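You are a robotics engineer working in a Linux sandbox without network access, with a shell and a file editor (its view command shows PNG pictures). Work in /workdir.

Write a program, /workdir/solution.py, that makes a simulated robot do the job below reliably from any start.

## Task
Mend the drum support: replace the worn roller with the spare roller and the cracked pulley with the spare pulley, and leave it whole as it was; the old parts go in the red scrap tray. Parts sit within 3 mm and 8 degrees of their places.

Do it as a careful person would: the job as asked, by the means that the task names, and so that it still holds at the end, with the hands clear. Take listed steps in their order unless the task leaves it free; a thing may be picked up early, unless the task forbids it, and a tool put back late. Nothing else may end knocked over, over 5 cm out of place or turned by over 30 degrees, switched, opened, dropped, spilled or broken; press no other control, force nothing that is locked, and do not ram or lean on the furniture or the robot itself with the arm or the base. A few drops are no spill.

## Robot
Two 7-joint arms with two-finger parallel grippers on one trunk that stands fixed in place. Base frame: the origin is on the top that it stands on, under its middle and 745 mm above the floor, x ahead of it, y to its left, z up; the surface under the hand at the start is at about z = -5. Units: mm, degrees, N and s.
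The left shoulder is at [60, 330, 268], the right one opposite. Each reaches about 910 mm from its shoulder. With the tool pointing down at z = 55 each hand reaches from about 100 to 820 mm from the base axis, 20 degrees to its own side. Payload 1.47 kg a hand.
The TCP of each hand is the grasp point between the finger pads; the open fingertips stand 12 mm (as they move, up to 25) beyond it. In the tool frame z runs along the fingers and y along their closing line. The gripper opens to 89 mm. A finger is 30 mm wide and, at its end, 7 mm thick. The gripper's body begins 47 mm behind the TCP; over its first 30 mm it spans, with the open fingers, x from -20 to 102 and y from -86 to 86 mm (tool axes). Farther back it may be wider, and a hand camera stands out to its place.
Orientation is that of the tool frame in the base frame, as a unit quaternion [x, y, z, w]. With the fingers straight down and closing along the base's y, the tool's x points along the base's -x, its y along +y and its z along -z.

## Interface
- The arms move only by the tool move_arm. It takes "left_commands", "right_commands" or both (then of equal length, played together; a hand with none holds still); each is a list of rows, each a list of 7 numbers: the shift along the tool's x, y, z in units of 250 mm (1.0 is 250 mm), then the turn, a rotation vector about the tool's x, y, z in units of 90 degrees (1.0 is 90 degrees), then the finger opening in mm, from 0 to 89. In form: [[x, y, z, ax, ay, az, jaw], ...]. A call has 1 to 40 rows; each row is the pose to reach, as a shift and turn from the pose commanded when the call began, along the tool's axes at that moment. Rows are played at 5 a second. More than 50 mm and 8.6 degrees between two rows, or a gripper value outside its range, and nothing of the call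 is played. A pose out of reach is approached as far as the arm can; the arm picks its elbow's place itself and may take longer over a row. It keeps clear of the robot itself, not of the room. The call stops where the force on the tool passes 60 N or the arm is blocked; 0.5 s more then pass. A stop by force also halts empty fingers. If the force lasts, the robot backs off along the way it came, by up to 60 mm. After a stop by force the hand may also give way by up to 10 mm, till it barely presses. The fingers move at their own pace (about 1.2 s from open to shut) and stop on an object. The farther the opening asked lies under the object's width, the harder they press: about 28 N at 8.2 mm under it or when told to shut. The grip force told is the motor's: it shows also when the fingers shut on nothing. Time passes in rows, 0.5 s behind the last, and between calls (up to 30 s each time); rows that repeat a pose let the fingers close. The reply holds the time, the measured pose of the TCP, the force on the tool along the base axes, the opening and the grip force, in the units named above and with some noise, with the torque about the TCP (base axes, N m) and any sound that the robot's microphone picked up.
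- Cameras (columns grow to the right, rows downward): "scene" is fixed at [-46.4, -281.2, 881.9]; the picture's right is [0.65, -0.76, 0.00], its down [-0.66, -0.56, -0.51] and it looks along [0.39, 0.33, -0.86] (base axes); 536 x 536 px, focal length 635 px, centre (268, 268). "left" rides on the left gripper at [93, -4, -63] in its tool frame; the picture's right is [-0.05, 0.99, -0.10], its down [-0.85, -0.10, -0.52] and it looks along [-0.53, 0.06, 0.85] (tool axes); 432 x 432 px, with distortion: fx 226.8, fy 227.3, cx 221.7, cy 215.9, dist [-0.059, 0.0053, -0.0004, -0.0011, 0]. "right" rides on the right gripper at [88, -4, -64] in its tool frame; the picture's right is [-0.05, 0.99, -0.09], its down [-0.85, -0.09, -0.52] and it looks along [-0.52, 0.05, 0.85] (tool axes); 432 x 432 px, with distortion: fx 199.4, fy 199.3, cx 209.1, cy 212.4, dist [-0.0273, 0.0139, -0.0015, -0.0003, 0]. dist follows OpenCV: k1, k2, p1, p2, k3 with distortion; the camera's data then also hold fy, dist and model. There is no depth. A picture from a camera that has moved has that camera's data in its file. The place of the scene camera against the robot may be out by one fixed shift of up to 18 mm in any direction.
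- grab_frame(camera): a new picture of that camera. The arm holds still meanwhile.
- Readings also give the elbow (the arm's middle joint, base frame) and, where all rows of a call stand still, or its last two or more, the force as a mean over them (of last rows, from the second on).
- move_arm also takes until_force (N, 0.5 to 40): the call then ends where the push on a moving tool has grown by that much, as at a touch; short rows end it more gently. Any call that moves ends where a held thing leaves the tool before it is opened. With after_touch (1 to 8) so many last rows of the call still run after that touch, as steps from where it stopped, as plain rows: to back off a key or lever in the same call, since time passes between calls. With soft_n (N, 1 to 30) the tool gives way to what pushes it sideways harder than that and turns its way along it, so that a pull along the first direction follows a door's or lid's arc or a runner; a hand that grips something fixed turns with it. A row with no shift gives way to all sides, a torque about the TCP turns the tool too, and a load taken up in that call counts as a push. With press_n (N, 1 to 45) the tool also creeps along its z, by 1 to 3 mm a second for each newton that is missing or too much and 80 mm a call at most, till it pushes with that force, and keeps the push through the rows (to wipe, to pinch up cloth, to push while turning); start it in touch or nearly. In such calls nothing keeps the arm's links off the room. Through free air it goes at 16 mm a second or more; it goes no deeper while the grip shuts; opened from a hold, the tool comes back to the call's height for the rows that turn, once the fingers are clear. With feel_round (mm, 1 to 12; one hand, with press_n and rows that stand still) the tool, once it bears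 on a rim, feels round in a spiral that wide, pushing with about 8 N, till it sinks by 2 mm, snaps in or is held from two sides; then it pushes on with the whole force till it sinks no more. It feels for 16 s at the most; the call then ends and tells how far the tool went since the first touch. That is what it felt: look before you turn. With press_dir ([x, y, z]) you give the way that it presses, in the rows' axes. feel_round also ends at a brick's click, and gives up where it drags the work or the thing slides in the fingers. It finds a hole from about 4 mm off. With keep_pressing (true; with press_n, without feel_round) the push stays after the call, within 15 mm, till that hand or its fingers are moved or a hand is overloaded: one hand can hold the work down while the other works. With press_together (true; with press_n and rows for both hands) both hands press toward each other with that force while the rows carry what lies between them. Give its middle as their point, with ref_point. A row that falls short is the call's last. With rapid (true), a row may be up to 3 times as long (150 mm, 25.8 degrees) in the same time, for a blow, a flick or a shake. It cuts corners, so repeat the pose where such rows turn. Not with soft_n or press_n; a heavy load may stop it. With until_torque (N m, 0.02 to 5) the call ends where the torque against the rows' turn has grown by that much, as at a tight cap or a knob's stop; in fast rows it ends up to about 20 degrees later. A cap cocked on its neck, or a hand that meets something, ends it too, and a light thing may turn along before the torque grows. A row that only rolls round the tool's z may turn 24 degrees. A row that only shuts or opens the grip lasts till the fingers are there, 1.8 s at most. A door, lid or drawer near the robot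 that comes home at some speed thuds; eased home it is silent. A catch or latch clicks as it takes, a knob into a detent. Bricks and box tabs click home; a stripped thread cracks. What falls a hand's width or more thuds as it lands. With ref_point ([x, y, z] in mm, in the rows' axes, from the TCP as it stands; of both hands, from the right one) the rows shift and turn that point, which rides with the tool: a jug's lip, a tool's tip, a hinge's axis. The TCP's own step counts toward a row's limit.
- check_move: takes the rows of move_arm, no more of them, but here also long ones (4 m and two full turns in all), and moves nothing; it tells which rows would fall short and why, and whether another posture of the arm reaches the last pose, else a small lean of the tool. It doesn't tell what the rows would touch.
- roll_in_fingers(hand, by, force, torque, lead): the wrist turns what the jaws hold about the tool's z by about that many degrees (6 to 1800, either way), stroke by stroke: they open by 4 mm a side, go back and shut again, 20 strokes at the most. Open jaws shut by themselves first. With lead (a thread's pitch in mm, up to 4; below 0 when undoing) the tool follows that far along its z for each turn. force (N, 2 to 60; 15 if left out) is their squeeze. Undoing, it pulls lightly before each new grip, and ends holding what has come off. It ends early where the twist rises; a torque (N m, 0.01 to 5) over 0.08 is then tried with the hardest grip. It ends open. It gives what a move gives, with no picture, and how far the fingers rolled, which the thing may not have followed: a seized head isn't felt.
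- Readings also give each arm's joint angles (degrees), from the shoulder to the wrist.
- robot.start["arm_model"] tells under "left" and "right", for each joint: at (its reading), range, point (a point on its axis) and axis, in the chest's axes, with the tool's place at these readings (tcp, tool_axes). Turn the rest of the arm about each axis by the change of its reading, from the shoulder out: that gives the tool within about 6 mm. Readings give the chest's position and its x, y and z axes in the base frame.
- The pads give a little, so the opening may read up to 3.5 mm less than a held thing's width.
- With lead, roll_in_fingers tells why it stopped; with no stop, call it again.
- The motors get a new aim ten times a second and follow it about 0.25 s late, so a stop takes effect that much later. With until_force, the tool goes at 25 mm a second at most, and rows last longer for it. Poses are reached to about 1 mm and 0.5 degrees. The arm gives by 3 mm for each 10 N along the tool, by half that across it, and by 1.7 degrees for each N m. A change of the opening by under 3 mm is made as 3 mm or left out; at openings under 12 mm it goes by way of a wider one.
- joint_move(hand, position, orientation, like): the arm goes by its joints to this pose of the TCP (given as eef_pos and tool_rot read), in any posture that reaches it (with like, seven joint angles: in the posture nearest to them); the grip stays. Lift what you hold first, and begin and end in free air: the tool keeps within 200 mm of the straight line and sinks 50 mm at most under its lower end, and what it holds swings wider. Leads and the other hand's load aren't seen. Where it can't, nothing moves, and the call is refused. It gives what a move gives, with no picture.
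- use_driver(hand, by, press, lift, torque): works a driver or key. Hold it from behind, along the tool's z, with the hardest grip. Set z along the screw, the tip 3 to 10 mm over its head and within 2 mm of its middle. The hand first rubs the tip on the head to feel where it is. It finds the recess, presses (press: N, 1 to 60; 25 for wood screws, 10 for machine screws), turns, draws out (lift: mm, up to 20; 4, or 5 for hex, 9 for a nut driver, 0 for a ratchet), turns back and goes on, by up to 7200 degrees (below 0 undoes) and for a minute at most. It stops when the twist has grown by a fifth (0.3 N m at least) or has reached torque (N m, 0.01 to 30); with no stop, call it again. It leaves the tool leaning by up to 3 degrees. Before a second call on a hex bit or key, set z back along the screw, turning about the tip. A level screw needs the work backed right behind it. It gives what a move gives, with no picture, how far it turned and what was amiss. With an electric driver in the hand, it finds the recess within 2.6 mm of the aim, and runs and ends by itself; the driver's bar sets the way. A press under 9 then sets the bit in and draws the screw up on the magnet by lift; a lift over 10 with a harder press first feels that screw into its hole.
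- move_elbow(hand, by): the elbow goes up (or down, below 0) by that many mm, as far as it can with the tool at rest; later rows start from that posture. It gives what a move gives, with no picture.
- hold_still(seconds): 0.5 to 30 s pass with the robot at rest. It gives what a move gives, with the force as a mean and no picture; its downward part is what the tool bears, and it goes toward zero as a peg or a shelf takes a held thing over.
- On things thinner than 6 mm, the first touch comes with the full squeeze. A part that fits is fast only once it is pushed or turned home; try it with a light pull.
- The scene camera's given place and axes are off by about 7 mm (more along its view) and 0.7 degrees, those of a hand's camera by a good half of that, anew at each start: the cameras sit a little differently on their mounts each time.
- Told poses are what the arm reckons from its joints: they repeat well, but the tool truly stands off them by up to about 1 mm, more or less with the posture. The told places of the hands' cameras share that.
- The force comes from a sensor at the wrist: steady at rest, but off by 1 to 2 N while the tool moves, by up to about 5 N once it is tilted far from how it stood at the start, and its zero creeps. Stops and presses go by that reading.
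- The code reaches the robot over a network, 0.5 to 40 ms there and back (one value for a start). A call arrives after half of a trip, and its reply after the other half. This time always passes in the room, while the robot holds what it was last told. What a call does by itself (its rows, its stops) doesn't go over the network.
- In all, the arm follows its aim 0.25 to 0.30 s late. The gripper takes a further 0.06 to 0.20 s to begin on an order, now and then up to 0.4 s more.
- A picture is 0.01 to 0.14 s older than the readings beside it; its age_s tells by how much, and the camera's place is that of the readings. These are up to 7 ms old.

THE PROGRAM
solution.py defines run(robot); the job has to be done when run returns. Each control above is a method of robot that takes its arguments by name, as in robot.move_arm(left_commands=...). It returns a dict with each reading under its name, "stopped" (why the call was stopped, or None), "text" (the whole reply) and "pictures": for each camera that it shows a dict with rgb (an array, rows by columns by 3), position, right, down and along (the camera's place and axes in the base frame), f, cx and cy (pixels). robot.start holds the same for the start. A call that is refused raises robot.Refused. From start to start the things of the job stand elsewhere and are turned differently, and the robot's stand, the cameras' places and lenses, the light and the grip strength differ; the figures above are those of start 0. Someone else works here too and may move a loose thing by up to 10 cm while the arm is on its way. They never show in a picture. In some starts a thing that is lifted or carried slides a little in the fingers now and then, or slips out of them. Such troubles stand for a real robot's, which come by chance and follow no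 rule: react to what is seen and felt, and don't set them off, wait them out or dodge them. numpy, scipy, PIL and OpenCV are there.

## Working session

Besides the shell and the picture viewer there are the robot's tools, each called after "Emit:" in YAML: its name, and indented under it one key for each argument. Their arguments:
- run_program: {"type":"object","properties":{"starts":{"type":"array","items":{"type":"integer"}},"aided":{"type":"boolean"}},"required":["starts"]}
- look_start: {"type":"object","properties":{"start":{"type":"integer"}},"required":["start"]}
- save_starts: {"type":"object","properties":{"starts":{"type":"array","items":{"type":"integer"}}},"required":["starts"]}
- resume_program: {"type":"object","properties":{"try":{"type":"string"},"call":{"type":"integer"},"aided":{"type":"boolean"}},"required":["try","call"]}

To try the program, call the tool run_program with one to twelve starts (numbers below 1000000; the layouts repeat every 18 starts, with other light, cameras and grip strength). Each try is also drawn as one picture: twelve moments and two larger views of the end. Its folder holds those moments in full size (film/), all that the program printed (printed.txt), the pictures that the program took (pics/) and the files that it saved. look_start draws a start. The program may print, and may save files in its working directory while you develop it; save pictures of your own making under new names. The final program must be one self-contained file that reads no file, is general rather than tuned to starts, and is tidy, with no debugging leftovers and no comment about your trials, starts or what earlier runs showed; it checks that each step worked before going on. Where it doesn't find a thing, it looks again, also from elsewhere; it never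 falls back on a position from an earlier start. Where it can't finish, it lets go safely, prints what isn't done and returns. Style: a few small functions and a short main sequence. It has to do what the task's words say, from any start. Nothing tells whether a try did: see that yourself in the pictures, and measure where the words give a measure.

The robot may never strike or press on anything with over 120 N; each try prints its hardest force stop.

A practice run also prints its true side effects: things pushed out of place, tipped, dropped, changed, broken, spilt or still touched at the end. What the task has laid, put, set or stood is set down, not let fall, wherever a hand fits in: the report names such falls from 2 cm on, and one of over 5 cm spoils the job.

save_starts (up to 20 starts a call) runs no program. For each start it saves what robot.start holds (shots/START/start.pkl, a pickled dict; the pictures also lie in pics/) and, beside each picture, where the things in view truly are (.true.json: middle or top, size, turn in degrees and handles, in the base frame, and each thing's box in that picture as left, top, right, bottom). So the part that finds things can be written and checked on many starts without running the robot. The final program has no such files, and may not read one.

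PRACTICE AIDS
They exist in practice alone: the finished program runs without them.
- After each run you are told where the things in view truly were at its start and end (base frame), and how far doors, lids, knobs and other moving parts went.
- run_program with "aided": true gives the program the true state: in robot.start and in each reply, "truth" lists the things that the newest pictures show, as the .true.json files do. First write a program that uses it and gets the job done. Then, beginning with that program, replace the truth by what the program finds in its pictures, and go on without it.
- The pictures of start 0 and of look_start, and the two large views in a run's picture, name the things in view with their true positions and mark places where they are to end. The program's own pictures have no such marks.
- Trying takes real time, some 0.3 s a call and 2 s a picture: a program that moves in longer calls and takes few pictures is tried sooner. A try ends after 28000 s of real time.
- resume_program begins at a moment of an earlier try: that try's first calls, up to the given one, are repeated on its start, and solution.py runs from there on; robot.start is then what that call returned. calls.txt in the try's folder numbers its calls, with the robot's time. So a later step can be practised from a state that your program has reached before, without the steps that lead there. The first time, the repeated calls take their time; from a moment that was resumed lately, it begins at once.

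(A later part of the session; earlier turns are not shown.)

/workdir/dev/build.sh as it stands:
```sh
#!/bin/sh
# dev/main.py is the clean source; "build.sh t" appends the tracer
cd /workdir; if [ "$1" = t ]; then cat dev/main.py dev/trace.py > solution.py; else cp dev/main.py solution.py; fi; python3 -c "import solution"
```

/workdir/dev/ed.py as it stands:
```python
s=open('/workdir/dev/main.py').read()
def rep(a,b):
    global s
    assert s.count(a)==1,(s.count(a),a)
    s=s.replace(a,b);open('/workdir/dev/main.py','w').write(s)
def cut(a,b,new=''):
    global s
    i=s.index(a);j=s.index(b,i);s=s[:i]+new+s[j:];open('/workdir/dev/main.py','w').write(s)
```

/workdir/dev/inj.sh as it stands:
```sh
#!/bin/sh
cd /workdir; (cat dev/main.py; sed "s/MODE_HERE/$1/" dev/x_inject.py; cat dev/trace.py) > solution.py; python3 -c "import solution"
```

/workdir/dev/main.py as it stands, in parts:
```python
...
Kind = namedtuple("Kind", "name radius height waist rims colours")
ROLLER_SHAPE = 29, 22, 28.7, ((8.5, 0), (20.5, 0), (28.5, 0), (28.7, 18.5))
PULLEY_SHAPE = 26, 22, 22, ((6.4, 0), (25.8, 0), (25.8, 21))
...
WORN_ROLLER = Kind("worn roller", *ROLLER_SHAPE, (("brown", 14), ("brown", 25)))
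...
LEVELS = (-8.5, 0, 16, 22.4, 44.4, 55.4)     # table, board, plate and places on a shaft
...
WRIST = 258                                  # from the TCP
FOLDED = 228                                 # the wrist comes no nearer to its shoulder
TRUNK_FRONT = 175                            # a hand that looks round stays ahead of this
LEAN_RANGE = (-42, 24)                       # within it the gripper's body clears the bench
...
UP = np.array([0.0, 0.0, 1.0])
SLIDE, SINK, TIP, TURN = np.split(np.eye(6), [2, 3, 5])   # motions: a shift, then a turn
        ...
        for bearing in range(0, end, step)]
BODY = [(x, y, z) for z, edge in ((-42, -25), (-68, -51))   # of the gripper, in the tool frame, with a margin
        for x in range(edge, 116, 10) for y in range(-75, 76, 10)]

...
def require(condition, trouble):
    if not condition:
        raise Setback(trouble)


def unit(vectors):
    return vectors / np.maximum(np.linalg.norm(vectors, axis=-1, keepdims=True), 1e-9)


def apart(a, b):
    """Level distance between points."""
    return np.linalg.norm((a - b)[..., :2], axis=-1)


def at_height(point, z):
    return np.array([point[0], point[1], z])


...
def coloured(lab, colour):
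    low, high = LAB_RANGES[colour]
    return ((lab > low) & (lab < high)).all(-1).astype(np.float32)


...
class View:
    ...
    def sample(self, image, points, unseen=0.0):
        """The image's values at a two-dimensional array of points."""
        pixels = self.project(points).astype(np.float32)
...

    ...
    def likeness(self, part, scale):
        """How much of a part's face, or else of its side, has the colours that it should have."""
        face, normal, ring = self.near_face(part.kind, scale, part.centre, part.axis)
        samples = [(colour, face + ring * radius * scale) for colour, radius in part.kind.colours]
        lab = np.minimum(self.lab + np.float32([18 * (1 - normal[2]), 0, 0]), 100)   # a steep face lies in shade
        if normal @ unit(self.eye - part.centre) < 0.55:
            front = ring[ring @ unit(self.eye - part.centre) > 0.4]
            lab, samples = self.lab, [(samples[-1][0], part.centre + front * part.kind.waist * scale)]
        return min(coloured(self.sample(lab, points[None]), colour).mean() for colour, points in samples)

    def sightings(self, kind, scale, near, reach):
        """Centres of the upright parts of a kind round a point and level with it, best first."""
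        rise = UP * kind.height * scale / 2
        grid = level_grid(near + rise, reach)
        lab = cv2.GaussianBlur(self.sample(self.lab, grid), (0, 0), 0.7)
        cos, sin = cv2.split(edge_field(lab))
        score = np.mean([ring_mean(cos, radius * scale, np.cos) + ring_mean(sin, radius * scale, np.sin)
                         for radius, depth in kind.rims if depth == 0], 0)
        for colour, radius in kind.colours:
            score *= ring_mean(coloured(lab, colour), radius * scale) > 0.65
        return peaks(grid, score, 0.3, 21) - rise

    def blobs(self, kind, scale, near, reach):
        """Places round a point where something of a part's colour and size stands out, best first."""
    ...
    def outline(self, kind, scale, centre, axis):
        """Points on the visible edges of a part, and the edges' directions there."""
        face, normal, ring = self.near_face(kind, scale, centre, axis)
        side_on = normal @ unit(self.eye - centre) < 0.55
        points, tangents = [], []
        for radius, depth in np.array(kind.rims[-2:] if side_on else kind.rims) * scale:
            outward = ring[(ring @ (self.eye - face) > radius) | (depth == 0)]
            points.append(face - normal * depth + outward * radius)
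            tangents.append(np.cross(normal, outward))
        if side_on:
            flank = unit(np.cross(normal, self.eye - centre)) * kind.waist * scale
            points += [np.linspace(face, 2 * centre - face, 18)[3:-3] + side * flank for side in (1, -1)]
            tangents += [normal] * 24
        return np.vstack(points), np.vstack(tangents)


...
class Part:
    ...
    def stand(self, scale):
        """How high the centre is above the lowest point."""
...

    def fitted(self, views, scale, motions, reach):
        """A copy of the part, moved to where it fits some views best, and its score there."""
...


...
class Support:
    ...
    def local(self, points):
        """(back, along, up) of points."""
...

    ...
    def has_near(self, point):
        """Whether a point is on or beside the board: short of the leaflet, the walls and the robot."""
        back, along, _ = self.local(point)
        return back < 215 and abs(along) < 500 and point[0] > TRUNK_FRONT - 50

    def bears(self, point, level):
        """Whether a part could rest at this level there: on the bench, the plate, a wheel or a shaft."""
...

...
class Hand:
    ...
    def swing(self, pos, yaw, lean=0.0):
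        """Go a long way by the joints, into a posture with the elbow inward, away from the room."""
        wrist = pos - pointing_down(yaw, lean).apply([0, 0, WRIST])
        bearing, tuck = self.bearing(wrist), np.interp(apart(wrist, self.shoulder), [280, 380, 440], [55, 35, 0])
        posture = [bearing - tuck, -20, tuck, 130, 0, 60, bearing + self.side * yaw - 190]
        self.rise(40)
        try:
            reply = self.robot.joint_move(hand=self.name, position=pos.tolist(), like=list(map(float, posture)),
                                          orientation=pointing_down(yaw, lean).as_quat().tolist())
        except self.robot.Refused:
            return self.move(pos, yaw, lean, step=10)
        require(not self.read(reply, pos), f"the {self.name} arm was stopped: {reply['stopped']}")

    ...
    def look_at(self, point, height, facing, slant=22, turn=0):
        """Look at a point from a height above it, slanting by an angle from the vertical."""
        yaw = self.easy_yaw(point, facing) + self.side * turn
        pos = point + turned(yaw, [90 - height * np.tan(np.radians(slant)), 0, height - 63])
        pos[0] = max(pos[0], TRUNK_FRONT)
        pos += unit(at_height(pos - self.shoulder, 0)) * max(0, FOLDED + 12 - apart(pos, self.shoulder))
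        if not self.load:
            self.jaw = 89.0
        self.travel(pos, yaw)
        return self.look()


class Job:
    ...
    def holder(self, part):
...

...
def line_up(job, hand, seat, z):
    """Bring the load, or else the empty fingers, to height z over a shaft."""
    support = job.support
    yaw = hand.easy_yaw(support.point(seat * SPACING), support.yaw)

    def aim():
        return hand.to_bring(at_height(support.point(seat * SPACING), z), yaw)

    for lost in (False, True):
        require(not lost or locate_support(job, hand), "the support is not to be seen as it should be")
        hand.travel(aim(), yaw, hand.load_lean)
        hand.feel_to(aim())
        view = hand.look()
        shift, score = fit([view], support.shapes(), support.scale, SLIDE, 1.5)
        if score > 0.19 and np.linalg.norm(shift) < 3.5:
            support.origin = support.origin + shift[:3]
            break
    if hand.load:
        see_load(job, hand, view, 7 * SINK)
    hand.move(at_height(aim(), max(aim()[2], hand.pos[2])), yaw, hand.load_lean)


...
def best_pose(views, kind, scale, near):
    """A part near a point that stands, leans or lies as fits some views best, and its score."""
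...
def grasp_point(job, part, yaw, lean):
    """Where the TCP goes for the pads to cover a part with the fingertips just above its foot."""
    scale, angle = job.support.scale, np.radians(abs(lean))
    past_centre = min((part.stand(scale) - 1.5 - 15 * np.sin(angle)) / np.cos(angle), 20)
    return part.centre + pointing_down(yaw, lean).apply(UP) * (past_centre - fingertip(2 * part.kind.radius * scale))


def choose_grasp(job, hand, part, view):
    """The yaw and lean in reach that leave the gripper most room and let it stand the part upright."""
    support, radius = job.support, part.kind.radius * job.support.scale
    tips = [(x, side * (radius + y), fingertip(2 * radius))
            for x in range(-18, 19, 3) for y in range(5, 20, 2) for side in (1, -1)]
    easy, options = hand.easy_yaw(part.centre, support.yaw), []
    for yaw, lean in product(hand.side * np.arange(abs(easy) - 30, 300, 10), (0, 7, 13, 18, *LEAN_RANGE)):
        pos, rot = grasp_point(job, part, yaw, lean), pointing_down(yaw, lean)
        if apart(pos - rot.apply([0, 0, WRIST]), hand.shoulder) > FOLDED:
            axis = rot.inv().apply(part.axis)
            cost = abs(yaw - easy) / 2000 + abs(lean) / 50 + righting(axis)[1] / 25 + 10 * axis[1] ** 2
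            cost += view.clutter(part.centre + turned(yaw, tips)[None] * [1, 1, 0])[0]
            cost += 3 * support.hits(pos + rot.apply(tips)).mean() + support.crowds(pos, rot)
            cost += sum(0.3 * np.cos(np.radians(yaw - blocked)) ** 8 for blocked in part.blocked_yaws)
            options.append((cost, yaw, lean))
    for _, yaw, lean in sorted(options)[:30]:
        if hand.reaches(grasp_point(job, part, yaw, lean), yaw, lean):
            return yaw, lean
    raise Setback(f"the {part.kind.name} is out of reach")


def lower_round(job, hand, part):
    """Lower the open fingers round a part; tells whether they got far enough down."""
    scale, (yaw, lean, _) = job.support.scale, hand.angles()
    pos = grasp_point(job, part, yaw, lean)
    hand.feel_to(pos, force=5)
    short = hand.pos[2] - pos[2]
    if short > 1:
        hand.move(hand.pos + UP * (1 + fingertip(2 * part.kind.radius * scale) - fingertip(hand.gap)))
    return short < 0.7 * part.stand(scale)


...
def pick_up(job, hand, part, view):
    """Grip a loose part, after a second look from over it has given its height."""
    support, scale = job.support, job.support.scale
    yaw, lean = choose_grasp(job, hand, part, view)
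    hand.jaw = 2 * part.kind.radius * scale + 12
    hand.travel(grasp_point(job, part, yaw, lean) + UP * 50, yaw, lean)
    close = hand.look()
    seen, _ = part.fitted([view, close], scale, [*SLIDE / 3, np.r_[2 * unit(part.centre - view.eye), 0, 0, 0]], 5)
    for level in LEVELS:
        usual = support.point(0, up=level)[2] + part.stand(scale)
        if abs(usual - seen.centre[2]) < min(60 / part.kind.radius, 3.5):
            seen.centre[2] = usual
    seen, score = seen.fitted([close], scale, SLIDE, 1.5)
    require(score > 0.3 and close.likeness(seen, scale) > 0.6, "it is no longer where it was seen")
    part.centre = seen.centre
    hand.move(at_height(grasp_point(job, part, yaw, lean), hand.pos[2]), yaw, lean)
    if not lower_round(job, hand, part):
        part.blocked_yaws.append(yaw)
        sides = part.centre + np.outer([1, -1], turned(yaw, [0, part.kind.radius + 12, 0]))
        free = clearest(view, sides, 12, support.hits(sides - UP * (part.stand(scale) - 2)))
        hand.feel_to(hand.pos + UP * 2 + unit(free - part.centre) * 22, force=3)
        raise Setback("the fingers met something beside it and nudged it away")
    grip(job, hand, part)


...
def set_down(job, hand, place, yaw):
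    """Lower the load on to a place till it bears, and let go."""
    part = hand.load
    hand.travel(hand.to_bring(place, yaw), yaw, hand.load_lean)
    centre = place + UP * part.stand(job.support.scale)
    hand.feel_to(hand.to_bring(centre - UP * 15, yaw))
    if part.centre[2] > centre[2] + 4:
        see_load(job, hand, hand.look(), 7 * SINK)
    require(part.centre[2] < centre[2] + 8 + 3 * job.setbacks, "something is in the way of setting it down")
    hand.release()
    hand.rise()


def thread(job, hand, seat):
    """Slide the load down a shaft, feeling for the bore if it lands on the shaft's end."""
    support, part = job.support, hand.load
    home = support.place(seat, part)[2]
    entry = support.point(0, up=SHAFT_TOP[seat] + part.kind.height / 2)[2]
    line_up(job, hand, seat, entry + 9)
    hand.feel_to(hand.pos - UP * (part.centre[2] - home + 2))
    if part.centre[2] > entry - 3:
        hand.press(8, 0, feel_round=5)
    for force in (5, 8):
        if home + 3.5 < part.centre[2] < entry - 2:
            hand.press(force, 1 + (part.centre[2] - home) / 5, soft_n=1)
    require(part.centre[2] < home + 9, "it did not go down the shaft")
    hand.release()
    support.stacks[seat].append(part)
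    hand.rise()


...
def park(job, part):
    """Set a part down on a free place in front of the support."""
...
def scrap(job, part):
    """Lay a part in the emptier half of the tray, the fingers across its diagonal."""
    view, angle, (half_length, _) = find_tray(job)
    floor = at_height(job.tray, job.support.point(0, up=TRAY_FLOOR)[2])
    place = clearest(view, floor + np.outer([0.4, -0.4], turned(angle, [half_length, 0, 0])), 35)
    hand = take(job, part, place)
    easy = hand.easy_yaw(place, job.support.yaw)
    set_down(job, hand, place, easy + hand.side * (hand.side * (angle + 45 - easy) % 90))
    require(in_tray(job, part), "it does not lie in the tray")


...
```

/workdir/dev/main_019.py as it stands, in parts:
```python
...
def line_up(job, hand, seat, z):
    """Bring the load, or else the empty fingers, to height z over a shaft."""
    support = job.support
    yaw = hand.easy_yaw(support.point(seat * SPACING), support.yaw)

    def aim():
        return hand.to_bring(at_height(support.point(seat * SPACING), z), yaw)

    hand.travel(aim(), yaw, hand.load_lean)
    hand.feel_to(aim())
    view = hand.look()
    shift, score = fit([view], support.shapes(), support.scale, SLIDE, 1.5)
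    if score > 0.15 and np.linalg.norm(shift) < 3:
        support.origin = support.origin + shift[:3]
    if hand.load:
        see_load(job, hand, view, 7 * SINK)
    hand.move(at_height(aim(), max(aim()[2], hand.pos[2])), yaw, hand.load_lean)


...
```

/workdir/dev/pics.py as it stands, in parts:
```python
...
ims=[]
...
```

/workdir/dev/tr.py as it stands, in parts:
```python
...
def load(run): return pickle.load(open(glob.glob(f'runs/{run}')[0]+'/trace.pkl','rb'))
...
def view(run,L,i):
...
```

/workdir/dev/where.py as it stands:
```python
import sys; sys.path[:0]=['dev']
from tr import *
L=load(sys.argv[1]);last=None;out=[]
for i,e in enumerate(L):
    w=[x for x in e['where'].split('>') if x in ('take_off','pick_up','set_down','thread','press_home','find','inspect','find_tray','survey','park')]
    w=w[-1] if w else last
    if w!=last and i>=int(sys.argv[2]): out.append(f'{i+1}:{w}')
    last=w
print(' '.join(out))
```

```bash
cd /workdir/dev && python3 - <<'E'
from ed import *
rep("((8.5, 0), (20.5, 0), (28.5, 0), (28.7, 18.5))","((8.5, 1), (21, 1.1), (28.9, 1.6), (28.7, 20.3))")
rep("if depth == 0], 0)","if depth < 2], 0)")
rep("| (depth == 0)]","| (depth < 2)]")
cut('''        lab = np.minimum(self.lab + np''','''    def sightings''','''        toward = unit(self.eye - part.centre)
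        if min(normal @ toward, normal[2]) < 0.55:   # the face is turned away or lies in shade
            front = ring[np.argsort(ring @ (toward + UP))[-10:]]
            samples = [(samples[-1][0], part.centre + front * part.kind.waist * scale)]
        return min(coloured(self.sample(self.lab, points[None]), colour).mean() for colour, points in samples)

''')
rep("score > 0.3 and close.likeness(seen, scale) > 0.6,","score > 0.58 - 0.3 * close.likeness(seen, scale),")
rep("/ np.cos(angle), 20)","/ np.cos(angle), 10)")
rep("return short < 0.7 * part.stand(scale)","return short < part.kind.height / 3")
rep("((-42, -25), (-68, -51))   # of the gripper, in the tool frame, with a margin","((-45, -20), (-71, -46))   # of the gripper, in the tool frame")
rep("for x in range(edge, 116, 10) for y in range(-75, 76, 10)]","for x in range(edge, 116, 10) for y in range(-70, 71, 10)]")
rep("score > 0.19","score > 0.15")
rep("entry - 3:","entry - 6:")
cut('''    for level in LEVELS:
        usual''','''    seen, score = seen.fitted([close]''','''    foot = support.local(seen.centre)[2] - part.stand(1)
    level = min(LEVELS, key=lambda usual: abs(usual - foot) - 1.5 * (usual == 0))
    if abs(level - foot) < 70 / part.kind.radius:
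        seen.centre[2] += (level - foot) * scale
''')
rep('''    require(part.centre[2] < centre[2] + 8 + 3 * job.setbacks, "something is in the way of setting it down")''',
'''    slack = min(8 + abs(hand.load_lean) / 6 + 2 * job.setbacks, 18)
    require(part.centre[2] < centre[2] + slack, "something is in the way of setting it down")''')
rep('''the fingers across its diagonal."""
''','''the fingers across its diagonal."""
    if job.holder(part):
        park(job, part)
''')
rep('''        except self.robot.Refused:
            return self.move''','''        except self.robot.Refused:
            require(apart(wrist, self.shoulder) > FOLDED - 20, f"the {self.name} arm cannot fold that far")
            return self.move''')
E
cd ..; sh dev/inj.sh "lambda part: (lambda rng: 0)"
```

```text
(no output)
```

Emit:
run_program:
  starts: [27,31,32,34]
  aided: true

```text
start 27: the program ran to its end; ended at 1200 s after 869 calls; force stops 0; side effects: none; picture: runs/025_start27/film.png
truly, at the start (base frame, mm): spare roller middle [443.0, -208.0, 19.0], turned 69.0 degrees; support roller middle [391.0, -83.0, 39.0], turned -81.0 degrees; spare pulley middle [513.0, -316.0, 19.0], turned -148.0 degrees; thrust collar middle [362.0, 104.0, 55.0], turned -81.0 degrees; thrust collar middle [391.0, -83.0, 55.0], turned -81.0 degrees; retaining cap middle [362.0, 104.0, 70.0], turned -81.0 degrees; retaining cap middle [391.0, -83.0, 70.0], turned -81.0 degrees; retaining cap middle [376.0, 11.0, 60.0], turned -81.0 degrees; worn roller middle [362.0, 104.0, 39.0], turned -81.0 degrees; cracked pulley middle [376.0, 11.0, 39.0], turned -81.0 degrees; scrap top [331.0, 298.0, 12.0], turned 175.0 degrees; leaflet middle [659.0, 189.0, 132.0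], turned -81.0 degrees; drum support middle [382.0, 12.0, 41.0], turned -81.0 degrees; red scrap tray middle [331.0, 298.0, 23.0], turned 175.0 degrees; roller kit board middle [380.0, 11.0, 10.0], turned -81.0 degrees
truly, at the end (base frame, mm): spare roller middle [361.0, 104.0, 39.0], turned -96.0 degrees; support roller middle [391.0, -83.0, 39.0], turned -81.0 degrees; spare pulley middle [377.0, 11.0, 39.0], turned -33.0 degrees; thrust collar middle [362.0, 104.0, 55.0], turned 81.0 degrees; thrust collar middle [391.0, -83.0, 55.0], turned -81.0 degrees; retaining cap middle [362.0, 104.0, 70.0], turned -131.0 degrees; retaining cap middle [391.0, -83.0, 70.0], turned -81.0 degrees; retaining cap middle [118.0, 62.0, 14.0], turned 93.0 degrees; worn roller middle [369.0, 295.0, 22.0], turned 78.0 degrees; cracked pulley middle [292.0, 298.0, 22.0], turned -94.0 degrees; scrap top [331.0, 298.0, 12.0], turned 175.0 degrees; red scrap tray middle [331.0, 298.0, 23.0], turned 175.0 degrees; leaflet middle [659.0, 189.0, 132.0], turned -81.0 degrees; drum support middle [382.0, 11.0, 41.0], turned -81.0 degrees; roller kit board middle [380.0, 11.0, 10.0], turned -81.0 degrees; hose seal box middle [779.0, -469.0, 33.0], turned -62.0 degrees
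Setback in the step 'scrap the worn roller': DROP 0 [([-66.0, 18.0, 19.0], 16)].
Setback in the step 'fit the spare roller': DROP 0 [([-58.0, 4.0, 20.0], 19)].
Setback in the step 'fit the spare roller': it had tipped and was first set down turned.
Setback in the step 'scrap the cracked pulley': DROP 0 [([-51.0, 0.0, 21.0], 27)].
Setback in the step 'scrap the cracked pulley': it had tipped and was first set down turned.
Setback in the step 'fit the spare pulley': DROP 0 [([-69.0, -84.0, 23.0], 148)].
Setback in the step 'fit the spare pulley': it had tipped and was first set down turned.
Setback in the step 'put the collar back': DROP 0 [([-38.0, 148.0, 20.0], 180)].
Setback in the step 'put the roller's cap back': DROP 0 [([-73.0, 76.0, 14.0], 90), ([-99.0, -94.0, 10.0], 0)].
Setback in the step 'put the roller's cap back': it had tipped and was first set down turned.
Setback in the step 'put the pulley's cap back': DROP 0 [([-262.0, 98.0, 6.0], 90)].
Setback in the step 'put the pulley's cap back': the cap is not to be seen.
Setback in the step 'put the pulley's cap back': the cap is not to be seen.
Setback in the step 'put the pulley's cap back': the cap is not to be seen.
Setback in the step 'put the pulley's cap back': the cap is not to be seen.
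Setback in the step 'put the pulley's cap back': the cap is not to be seen.
Setback in the step 'put the pulley's cap back': the cap is not to be seen.
Setback in the step 'put the pulley's cap back': the cap is not to be seen.
Not done: put the pulley's cap back; check that both old parts lie in the tray.

start 31: the program ran to its end; ended at 919 s after 631 calls; force stops 0; side effects: none; picture: runs/025_start31/film.png
truly, at the start (base frame, mm): spare roller middle [531.0, -394.0, 15.0], turned -2.0 degrees; support roller middle [395.0, -199.0, 36.0], turned -76.0 degrees; spare pulley middle [547.0, -314.0, 15.0], turned 12.0 degrees; thrust collar middle [395.0, -199.0, 51.0], turned -76.0 degrees; retaining cap middle [348.0, -19.0, 66.0], turned -76.0 degrees; retaining cap middle [395.0, -199.0, 66.0], turned -76.0 degrees; retaining cap middle [372.0, -109.0, 56.0], turned -76.0 degrees; worn roller middle [348.0, -19.0, 36.0], turned -76.0 degrees; cracked pulley middle [372.0, -109.0, 36.0], turned -76.0 degrees; scrap top [331.0, 167.0, 9.0], turned 101.0 degrees; leaflet middle [647.0, -6.0, 129.0], turned -77.0 degrees; drum support middle [377.0, -108.0, 38.0], turned -76.0 degrees; roller kit board middle [375.0, -108.0, 7.0], turned -76.0 degrees; red scrap tray middle [331.0, 167.0, 20.0], turned 101.0 degrees
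truly, at the end (base frame, mm): spare roller middle [348.0, -19.0, 36.0], turned 57.0 degrees; support roller middle [395.0, -199.0, 36.0], turned -76.0 degrees; spare pulley middle [371.0, -109.0, 36.0], turned -2.0 degrees; thrust collar middle [348.0, -19.0, 51.0], turned 13.0 degrees; retaining cap middle [348.0, -19.0, 66.0], turned 37.0 degrees; retaining cap middle [395.0, -199.0, 66.0], turned -76.0 degrees; retaining cap middle [372.0, -109.0, 56.0], turned -17.0 degrees; worn roller middle [338.0, 132.0, 19.0], turned -33.0 degrees; cracked pulley middle [320.0, 206.0, 19.0], turned -172.0 degrees; scrap top [331.0, 167.0, 9.0], turned 101.0 degrees; red scrap tray middle [331.0, 167.0, 20.0], turned 101.0 degrees; drum support middle [377.0, -108.0, 38.0], turned -76.0 degrees; roller kit board middle [375.0, -108.0, 7.0], turned -76.0 degrees; leaflet middle [647.0, -6.0, 129.0], turned -77.0 degrees
Setback in the step 'scrap the worn roller': DROP 0 [([-33.0, 50.0, 43.0], 90)].
Setback in the step 'scrap the worn roller': it had tipped and was first set down turned.
Setback in the step 'fit the spare roller': DROP 0 [([-36.0, 46.0, 24.0], 0)].
Setback in the step 'scrap the cracked pulley': DROP 0 [([-49.0, 64.0, 21.0], 153)].
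Setback in the step 'scrap the cracked pulley': it had tipped and was first set down turned.
Setback in the step 'fit the spare pulley': DROP 0 [([-150.0, -153.0, 25.0], 90)].
Setback in the step 'fit the spare pulley': it had tipped and was first set down turned.
Setback in the step 'put the collar back': DROP 0 [([-62.0, -3.0, 5.0], 0)].
Setback in the step 'put the roller's cap back': DROP 0 [([-60.0, 21.0, 10.0], 0), ([-92.0, -89.0, 10.0], 0)].
Setback in the step 'put the pulley's cap back': DROP 0 [([-74.0, 64.0, 10.0], 0)].
The drum support is mended.

start 32: the program ran to its end; ended at 331 s after 206 calls; force stops 0; side effects: none; picture: runs/025_start32/film.png
truly, at the start (base frame, mm): spare roller middle [406.0, -284.0, 11.0], turned 106.0 degrees; support roller middle [345.0, -76.0, 33.0], turned -93.0 degrees; spare pulley middle [313.0, -218.0, 11.0], turned 100.0 degrees; thrust collar middle [354.0, 123.0, 49.0], turned -93.0 degrees; thrust collar middle [345.0, -76.0, 49.0], turned -93.0 degrees; retaining cap middle [354.0, 123.0, 65.0], turned -93.0 degrees; retaining cap middle [345.0, -76.0, 65.0], turned -93.0 degrees; retaining cap middle [350.0, 23.0, 54.0], turned -93.0 degrees; worn roller middle [354.0, 123.0, 33.0], turned -93.0 degrees; cracked pulley middle [350.0, 23.0, 33.0], turned -93.0 degrees; scrap top [394.0, 290.0, 4.0], turned -90.0 degrees; drum support middle [356.0, 23.0, 34.0], turned -93.0 degrees; roller kit board middle [354.0, 23.0, 1.0], turned -93.0 degrees; red scrap tray middle [394.0, 290.0, 16.0], turned -90.0 degrees; leaflet middle [642.0, -40.0, 123.0], turned -91.0 degrees
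truly, at the end (base frame, mm): spare roller middle [406.0, -284.0, 11.0], turned 106.0 degrees; support roller middle [345.0, -76.0, 33.0], turned -92.0 degrees; spare pulley middle [313.0, -218.0, 11.0], turned 100.0 degrees; thrust collar middle [260.0, 42.0, 5.0], turned -92.0 degrees; thrust collar middle [345.0, -76.0, 49.0], turned -92.0 degrees; retaining cap middle [263.0, 101.0, 10.0], turned -93.0 degrees; retaining cap middle [345.0, -76.0, 65.0], turned -92.0 degrees; retaining cap middle [349.0, 24.0, 54.0], turned -92.0 degrees; worn roller middle [302.0, 65.0, 22.0], turned -67.0 degrees; cracked pulley middle [349.0, 24.0, 33.0], turned -92.0 degrees; scrap top [394.0, 290.0, 4.0], turned -90.0 degrees; red scrap tray middle [394.0, 290.0, 16.0], turned -90.0 degrees; drum support middle [355.0, 23.0, 34.0], turned -92.0 degrees; leaflet middle [642.0, -40.0, 123.0], turned -91.0 degrees; roller kit board middle [354.0, 23.0, 1.0], turned -93.0 degrees; hose seal box middle [672.0, -529.0, 27.0], turned -130.0 degrees
Setback in the step 'scrap the worn roller': DROP 0 [([-49.0, 40.0, 23.0], 26)].
Setback in the step 'scrap the worn roller': it is no longer where it was seen.
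Setback in the step 'scrap the worn roller': it is no longer where it was seen.
Setback in the step 'scrap the worn roller': it is no longer where it was seen.
Setback in the step 'scrap the worn roller': it is no longer where it was seen.
Setback in the step 'scrap the worn roller': it is no longer where it was seen.
Setback in the step 'scrap the worn roller': it is no longer where it was seen.
Setback in the step 'scrap the worn roller': it is no longer where it was seen.
Not done: scrap the worn roller; fit the spare roller; take the pulley's cap off; scrap the cracked pulley; fit the spare pulley; put the collar back; put the roller's cap back; put the pulley's cap back; check that both old parts lie in the tray.

start 34: the program ran to its end; ended at 1149 s after 795 calls; force stops 0; side effects: none; picture: runs/025_start34/film.png
truly, at the start (base frame, mm): spare roller middle [518.0, -230.0, 13.0], turned -42.0 degrees; support roller middle [381.0, -83.0, 34.0], turned -79.0 degrees; spare pulley middle [421.0, -384.0, 13.0], turned 92.0 degrees; thrust collar middle [345.0, 107.0, 50.0], turned -79.0 degrees; thrust collar middle [381.0, -83.0, 50.0], turned -79.0 degrees; retaining cap middle [345.0, 107.0, 66.0], turned -79.0 degrees; retaining cap middle [381.0, -83.0, 66.0], turned -79.0 degrees; retaining cap middle [363.0, 12.0, 55.0], turned -79.0 degrees; worn roller middle [345.0, 107.0, 34.0], turned -79.0 degrees; cracked pulley middle [363.0, 12.0, 34.0], turned -79.0 degrees; scrap top [375.0, 287.0, 6.0], turned 99.0 degrees; drum support middle [369.0, 13.0, 36.0], turned -79.0 degrees; red scrap tray middle [375.0, 287.0, 16.0], turned 99.0 degrees; roller kit board middle [389.0, 17.0, 4.0], turned -80.0 degrees;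 leaflet middle [679.0, 108.0, 126.0], turned -78.0 degrees
truly, at the end (base frame, mm): spare roller middle [343.0, 106.0, 34.0], turned 49.0 degrees; support roller middle [381.0, -84.0, 34.0], turned -79.0 degrees; spare pulley middle [362.0, 11.0, 34.0], turned 145.0 degrees; retaining cap middle [343.0, 106.0, 66.0], turned -83.0 degrees; retaining cap middle [381.0, -84.0, 66.0], turned -79.0 degrees; retaining cap middle [362.0, 11.0, 55.0], turned 142.0 degrees; worn roller middle [368.0, 326.0, 17.0], turned -134.0 degrees; cracked pulley middle [381.0, 248.0, 17.0], turned 175.0 degrees; scrap top [375.0, 288.0, 6.0], turned 99.0 degrees; red scrap tray middle [375.0, 288.0, 16.0], turned 99.0 degrees; drum support middle [367.0, 12.0, 36.0], turned -79.0 degrees; roller kit board middle [389.0, 17.0, 4.0], turned -80.0 degrees; leaflet middle [679.0, 108.0, 126.0], turned -78.0 degrees
Setback in the step 'scrap the worn roller': DROP 0 [([-136.0, 4.0, 10.0], 180)].
Setback in the step 'scrap the worn roller': it slipped out of the fingers.
Setback in the step 'scrap the worn roller': it had tipped and was first set down turned.
Setback in the step 'fit the spare roller': DROP 0 [([-57.0, -190.0, 16.0], 167)].
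Setback in the step 'fit the spare roller': it did not go down the shaft.
Setback in the step 'scrap the cracked pulley': DROP 0 [([-56.0, 15.0, 19.0], 23)].
Setback in the step 'scrap the cracked pulley': it had tipped and was first set down turned.
Setback in the step 'fit the spare pulley': it slipped out of the fingers.
Setback in the step 'put the collar back': DROP 0 [([-51.0, -38.0, 12.0], 60)].
Setback in the step 'put the collar back': it had tipped and was first set down turned.
Setback in the step 'put the roller's cap back': DROP 0 [([-76.0, 65.0, 9.0], 180), ([-92.0, 166.0, 9.0], 0)].
Setback in the step 'put the roller's cap back': it had tipped and was first set down turned.
Setback in the step 'put the roller's cap back': it had tipped and was first set down turned.
Setback in the step 'put the pulley's cap back': DROP 0 [([-70.0, 119.0, 14.0], 90)].
Setback in the step 'put the pulley's cap back': something is in the way of setting it down.
Setback in the step 'put the pulley's cap back': it had tipped and was first set down turned.
Setback in the step 'put the pulley's cap back': it had tipped and was first set down turned.
The drum support is mended.
```

```bash
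cd /workdir && python3 dev/where.py 025_start32 125 | cut -c1-200; python3 dev/tr.py 025 | cut -c1-170; cat > /tmp/e.py <<'E'
import sys; sys.path.insert(0,'dev')
from tr import *
from main import *
np.set_printoptions(precision=2)
run='025_start32';L=load(run)
I=[i+1 for i,e in enumerate(L) if e['call']=='grab_frame'];k=[n for n,i in enumerate(I) if 'pick_up' in L[i-1]['where']][0];I=I[k-1:k+1]
v,c=(view(run,L,i) for i in I);o,y,s=L[I[0]]['sup'];print(I,o)
S=Support(o,y,s,{});near=np.array([302,65,22.])
C=[Part(WORN_ROLLER,cen).fitted([v],s,SLIDE,1.5) for level in LEVELS for cen in v.sightings(WORN_ROLLER,s,at_height(near,o[2]+(level+11)*s),60) if S.bears(cen,level)]
C+=[best_pose([v],WORN_ROLLER,s,b) for level in(0,16) for b in v.blobs(WORN_ROLLER,s,at_height(near,o[2]+(level+23)*s),80) if S.bears(b,level)]
for p,sc in C:
    q,s1=p.fitted([v,c],s,[*SLIDE/3,np.r_[2*unit(p.centre-v.eye),0,0,0]],5)
    q2,s2=q.fitted([c],s,SLIDE,1.5)
    print(p.centre,p.axis,round(sc,2),q.centre,round(s1,2),round(s2,2),c.likeness(q2,s))
print(best_pose([v,c],WORN_ROLLER,s,near))
E
python3 /tmp/e.py
```

```text
128:find_tray 131:find 134:pick_up 138:find_tray 142:find 145:pick_up 149:find_tray 153:find 156:pick_up 160:find_tray 164:find 167:pick_up 171:find_tray 175:find 178:pick_up 182:find_tray 186:find 18
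025_start27 cpu101 elb 361/-335 j6 10/23 j7 143/157 feel[230, 472] slide[548] heard pop pop snap14 side 2@298
025_start31 cpu111 elb 413/-352 j6 -3/21 j7 124/161 feel[] slide[563, 616] heard pop thud pop thud thud thud snap14 snap14 side 4@68
025_start32 cpu82 elb 357/-302 j6 21/44 j7 132/137 feel[] slide[] heard pop side 2@73
025_start34 cpu89 elb 420/-368 j6 22/7 j7 154/144 feel[257] slide[258, 259, 639, 781] heard pop thud pop thud thud thud snap26 snap38 side 4@309
    145 scrap>set_down>travel>swing ['stopped (left hand): the held thing left the tool; the commanded pose is now the measured ']
    416 mount>take>travel>swing ['stopped (right hand): the held thing left the tool; the commanded pose is now the measured']
[133, 137] [349.16  23.3   -0.3 ]
[301.2   64.51   2.18] [0. 0. 1.] 0.48 [300.8   64.32  19.41] 0.43 0.35 0.41666666
[301.05  65.22  10.6 ] [0. 0. 1.] 0.52 [300.79  64.34  19.44] 0.43 0.35 0.41666666
[299.64  63.44  26.45] [0. 0. 1.] 0.53 [300.79  64.35  19.44] 0.43 0.35 0.41666666
[332.75  16.94  30.93] [0.82 0.55 0.17] 0.3 [334.88  16.44  22.72] 0.24 0.31 0.4
[354.64  19.97  17.25] [0.69 0.14 0.71] 0.43 [351.59  21.71  25.23] 0.3 0.27 0.6111111
[302.23  64.9   22.92] [-0.29 -0.19  0.94] 0.59 [302.5   65.04  21.39] 0.46 0.36 0.5555556
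[256.11  40.14  20.01] [0.09 0.06 0.99] 0.0 [256.42  39.38  16.23] 0.16 0.11 0.22222222
[373.02   5.42  17.9 ] [-0.84  0.51  0.19] 0.33 [372.1    4.88  19.4 ] 0.19 0.17 0.0
[352.6   24.64  21.8 ] [ 0.28 -0.56  0.78] 0.48 [349.67  23.74  28.89] 0.34 0.32 0.4722222
[358.61 133.26  28.59] [ 0.49 -0.51  0.71] 0.36 [359.09 136.2   25.42] 0.18 0.18 0.8333333
[324.68 -10.66  41.14] [ 0.41 -0.41  0.82] 0.27 [326.52 -11.56  37.24] 0.15 0.09 0.055555556
[325.37  32.88  31.36] [-0.23  0.97 -0.13] 0.34 [327.88  31.95  18.95] 0.26 0.23 0.2
[357.73   8.49  39.99] [-0.87  0.38  0.3 ] 0.34 [357.19   8.7   39.97] 0.14 0.12 0.6
[365.62  32.29  41.64] [ 0.98 -0.06 -0.17] 0.32 [364.68  32.01  42.64] 0.15 0.18 1.0
[302.61  64.88  23.22] [-0.35 -0.2   0.91] 0.58 [303.03  64.92  21.16] 0.46 0.37 0.6666667
(Part(kind=Kind(name='worn roller', radius=29, height=22, waist=28.7, rims=((8.5, 1), (21, 1.1), (28.9, 1.6), (28.7, 20.3)), colours=(('brown', 14), ('brown', 25))), centre=array([302.22,  64.29,  22.42]), axis=array([-0.47,  0.03,  0.88]), blocked_yaws=[], tried_places=[]), np.float64(0.587542461494034))
```

```bash
cd /workdir/dev && python3 - <<'E'
from ed import *
rep("score > 0.58 - 0.3 * close.likeness(seen, scale),","score + close.likeness(seen, scale) / 3 > 0.44,")
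E
cd .. && sh dev/build.sh t && cp dev/main.py dev/main_026.py && ls runs/025_start27/film | tr '\n' ' '; python3 -c "
from PIL import Image
im=Image.open('/workdir/runs/025_start27/film.png');print(im.size);im.thumbnail((1400,1400));im.save('/workdir/tmp/m.png')"
```

```text
00_0s.png 01_36s.png 02_89s.png 03_135s.png 04_214s.png 05_294s.png 06_441s.png 07_603s.png 08_727s.png 09_837s.png 10_1034s.png 11_1200s.png (1280, 1000)
```

View /workdir/tmp/m.png

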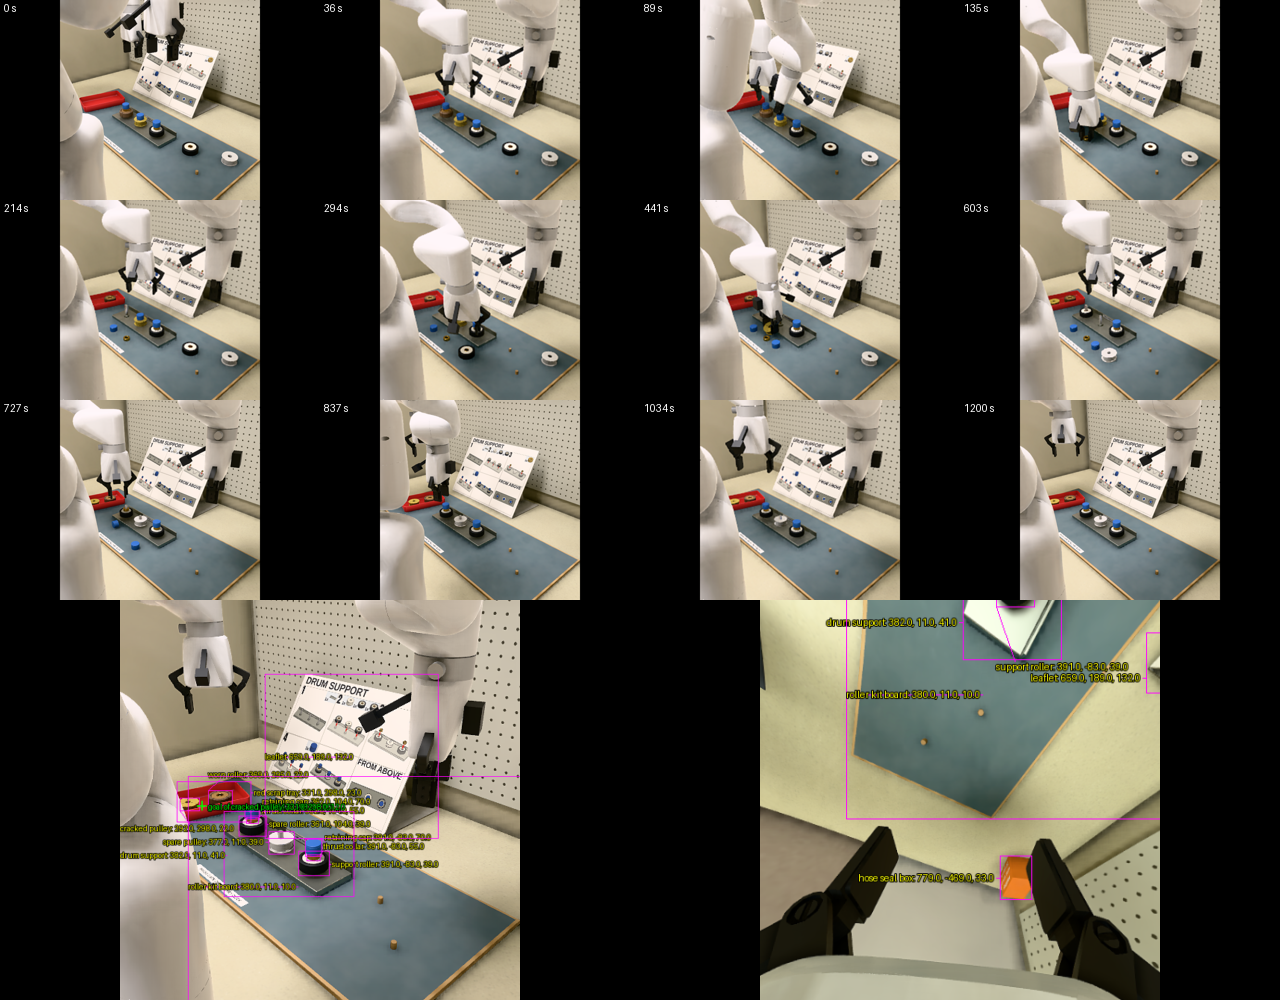

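```bash
cd /workdir && python3 dev/pics.py 023_start29 none 194 215 266 / 025_start27 none 620 >/dev/null
```

```text
(no output)
```

View /workdir/tmp/m.png

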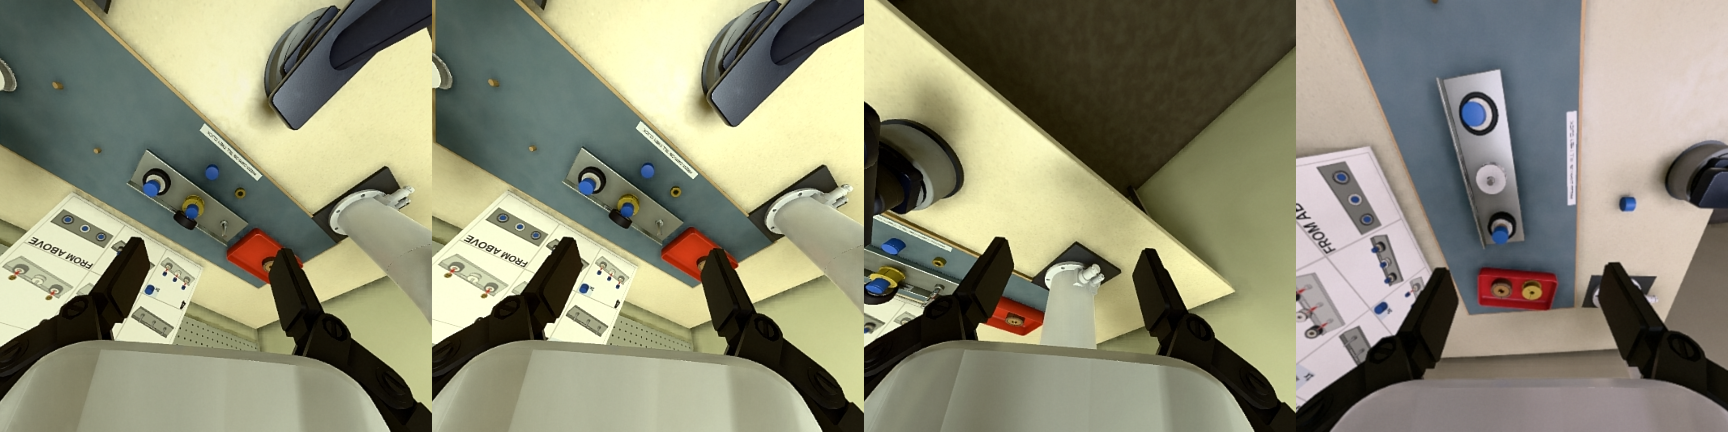

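```bash
cd /workdir/dev && python3 - <<'E'
from ed import *
rep("TRUNK_FRONT = 175                            # a hand that looks round stays ahead of this","REAR_LIMIT = 70                              # the grippers stay ahead of this x, clear of the stand behind it")
rep("point[0] > TRUNK_FRONT - 50","point[0] > REAR_LIMIT + 30")
rep("max(pos[0], TRUNK_FRONT)","max(pos[0], REAR_LIMIT + 110)")
rep('''        if apart(pos - rot.apply([0, 0, WRIST]), hand.shoulder) > FOLDED:
''','''        wrist = pos - rot.apply([0, 0, WRIST])
        if apart(wrist, hand.shoulder) > FOLDED and min(wrist[0], *(pos + rot.apply(BODY))[:, 0]) > REAR_LIMIT:
''')
E
cd .. && sh dev/build.sh t && cp dev/main.py dev/main_026.py
```

```text
(no output)
```

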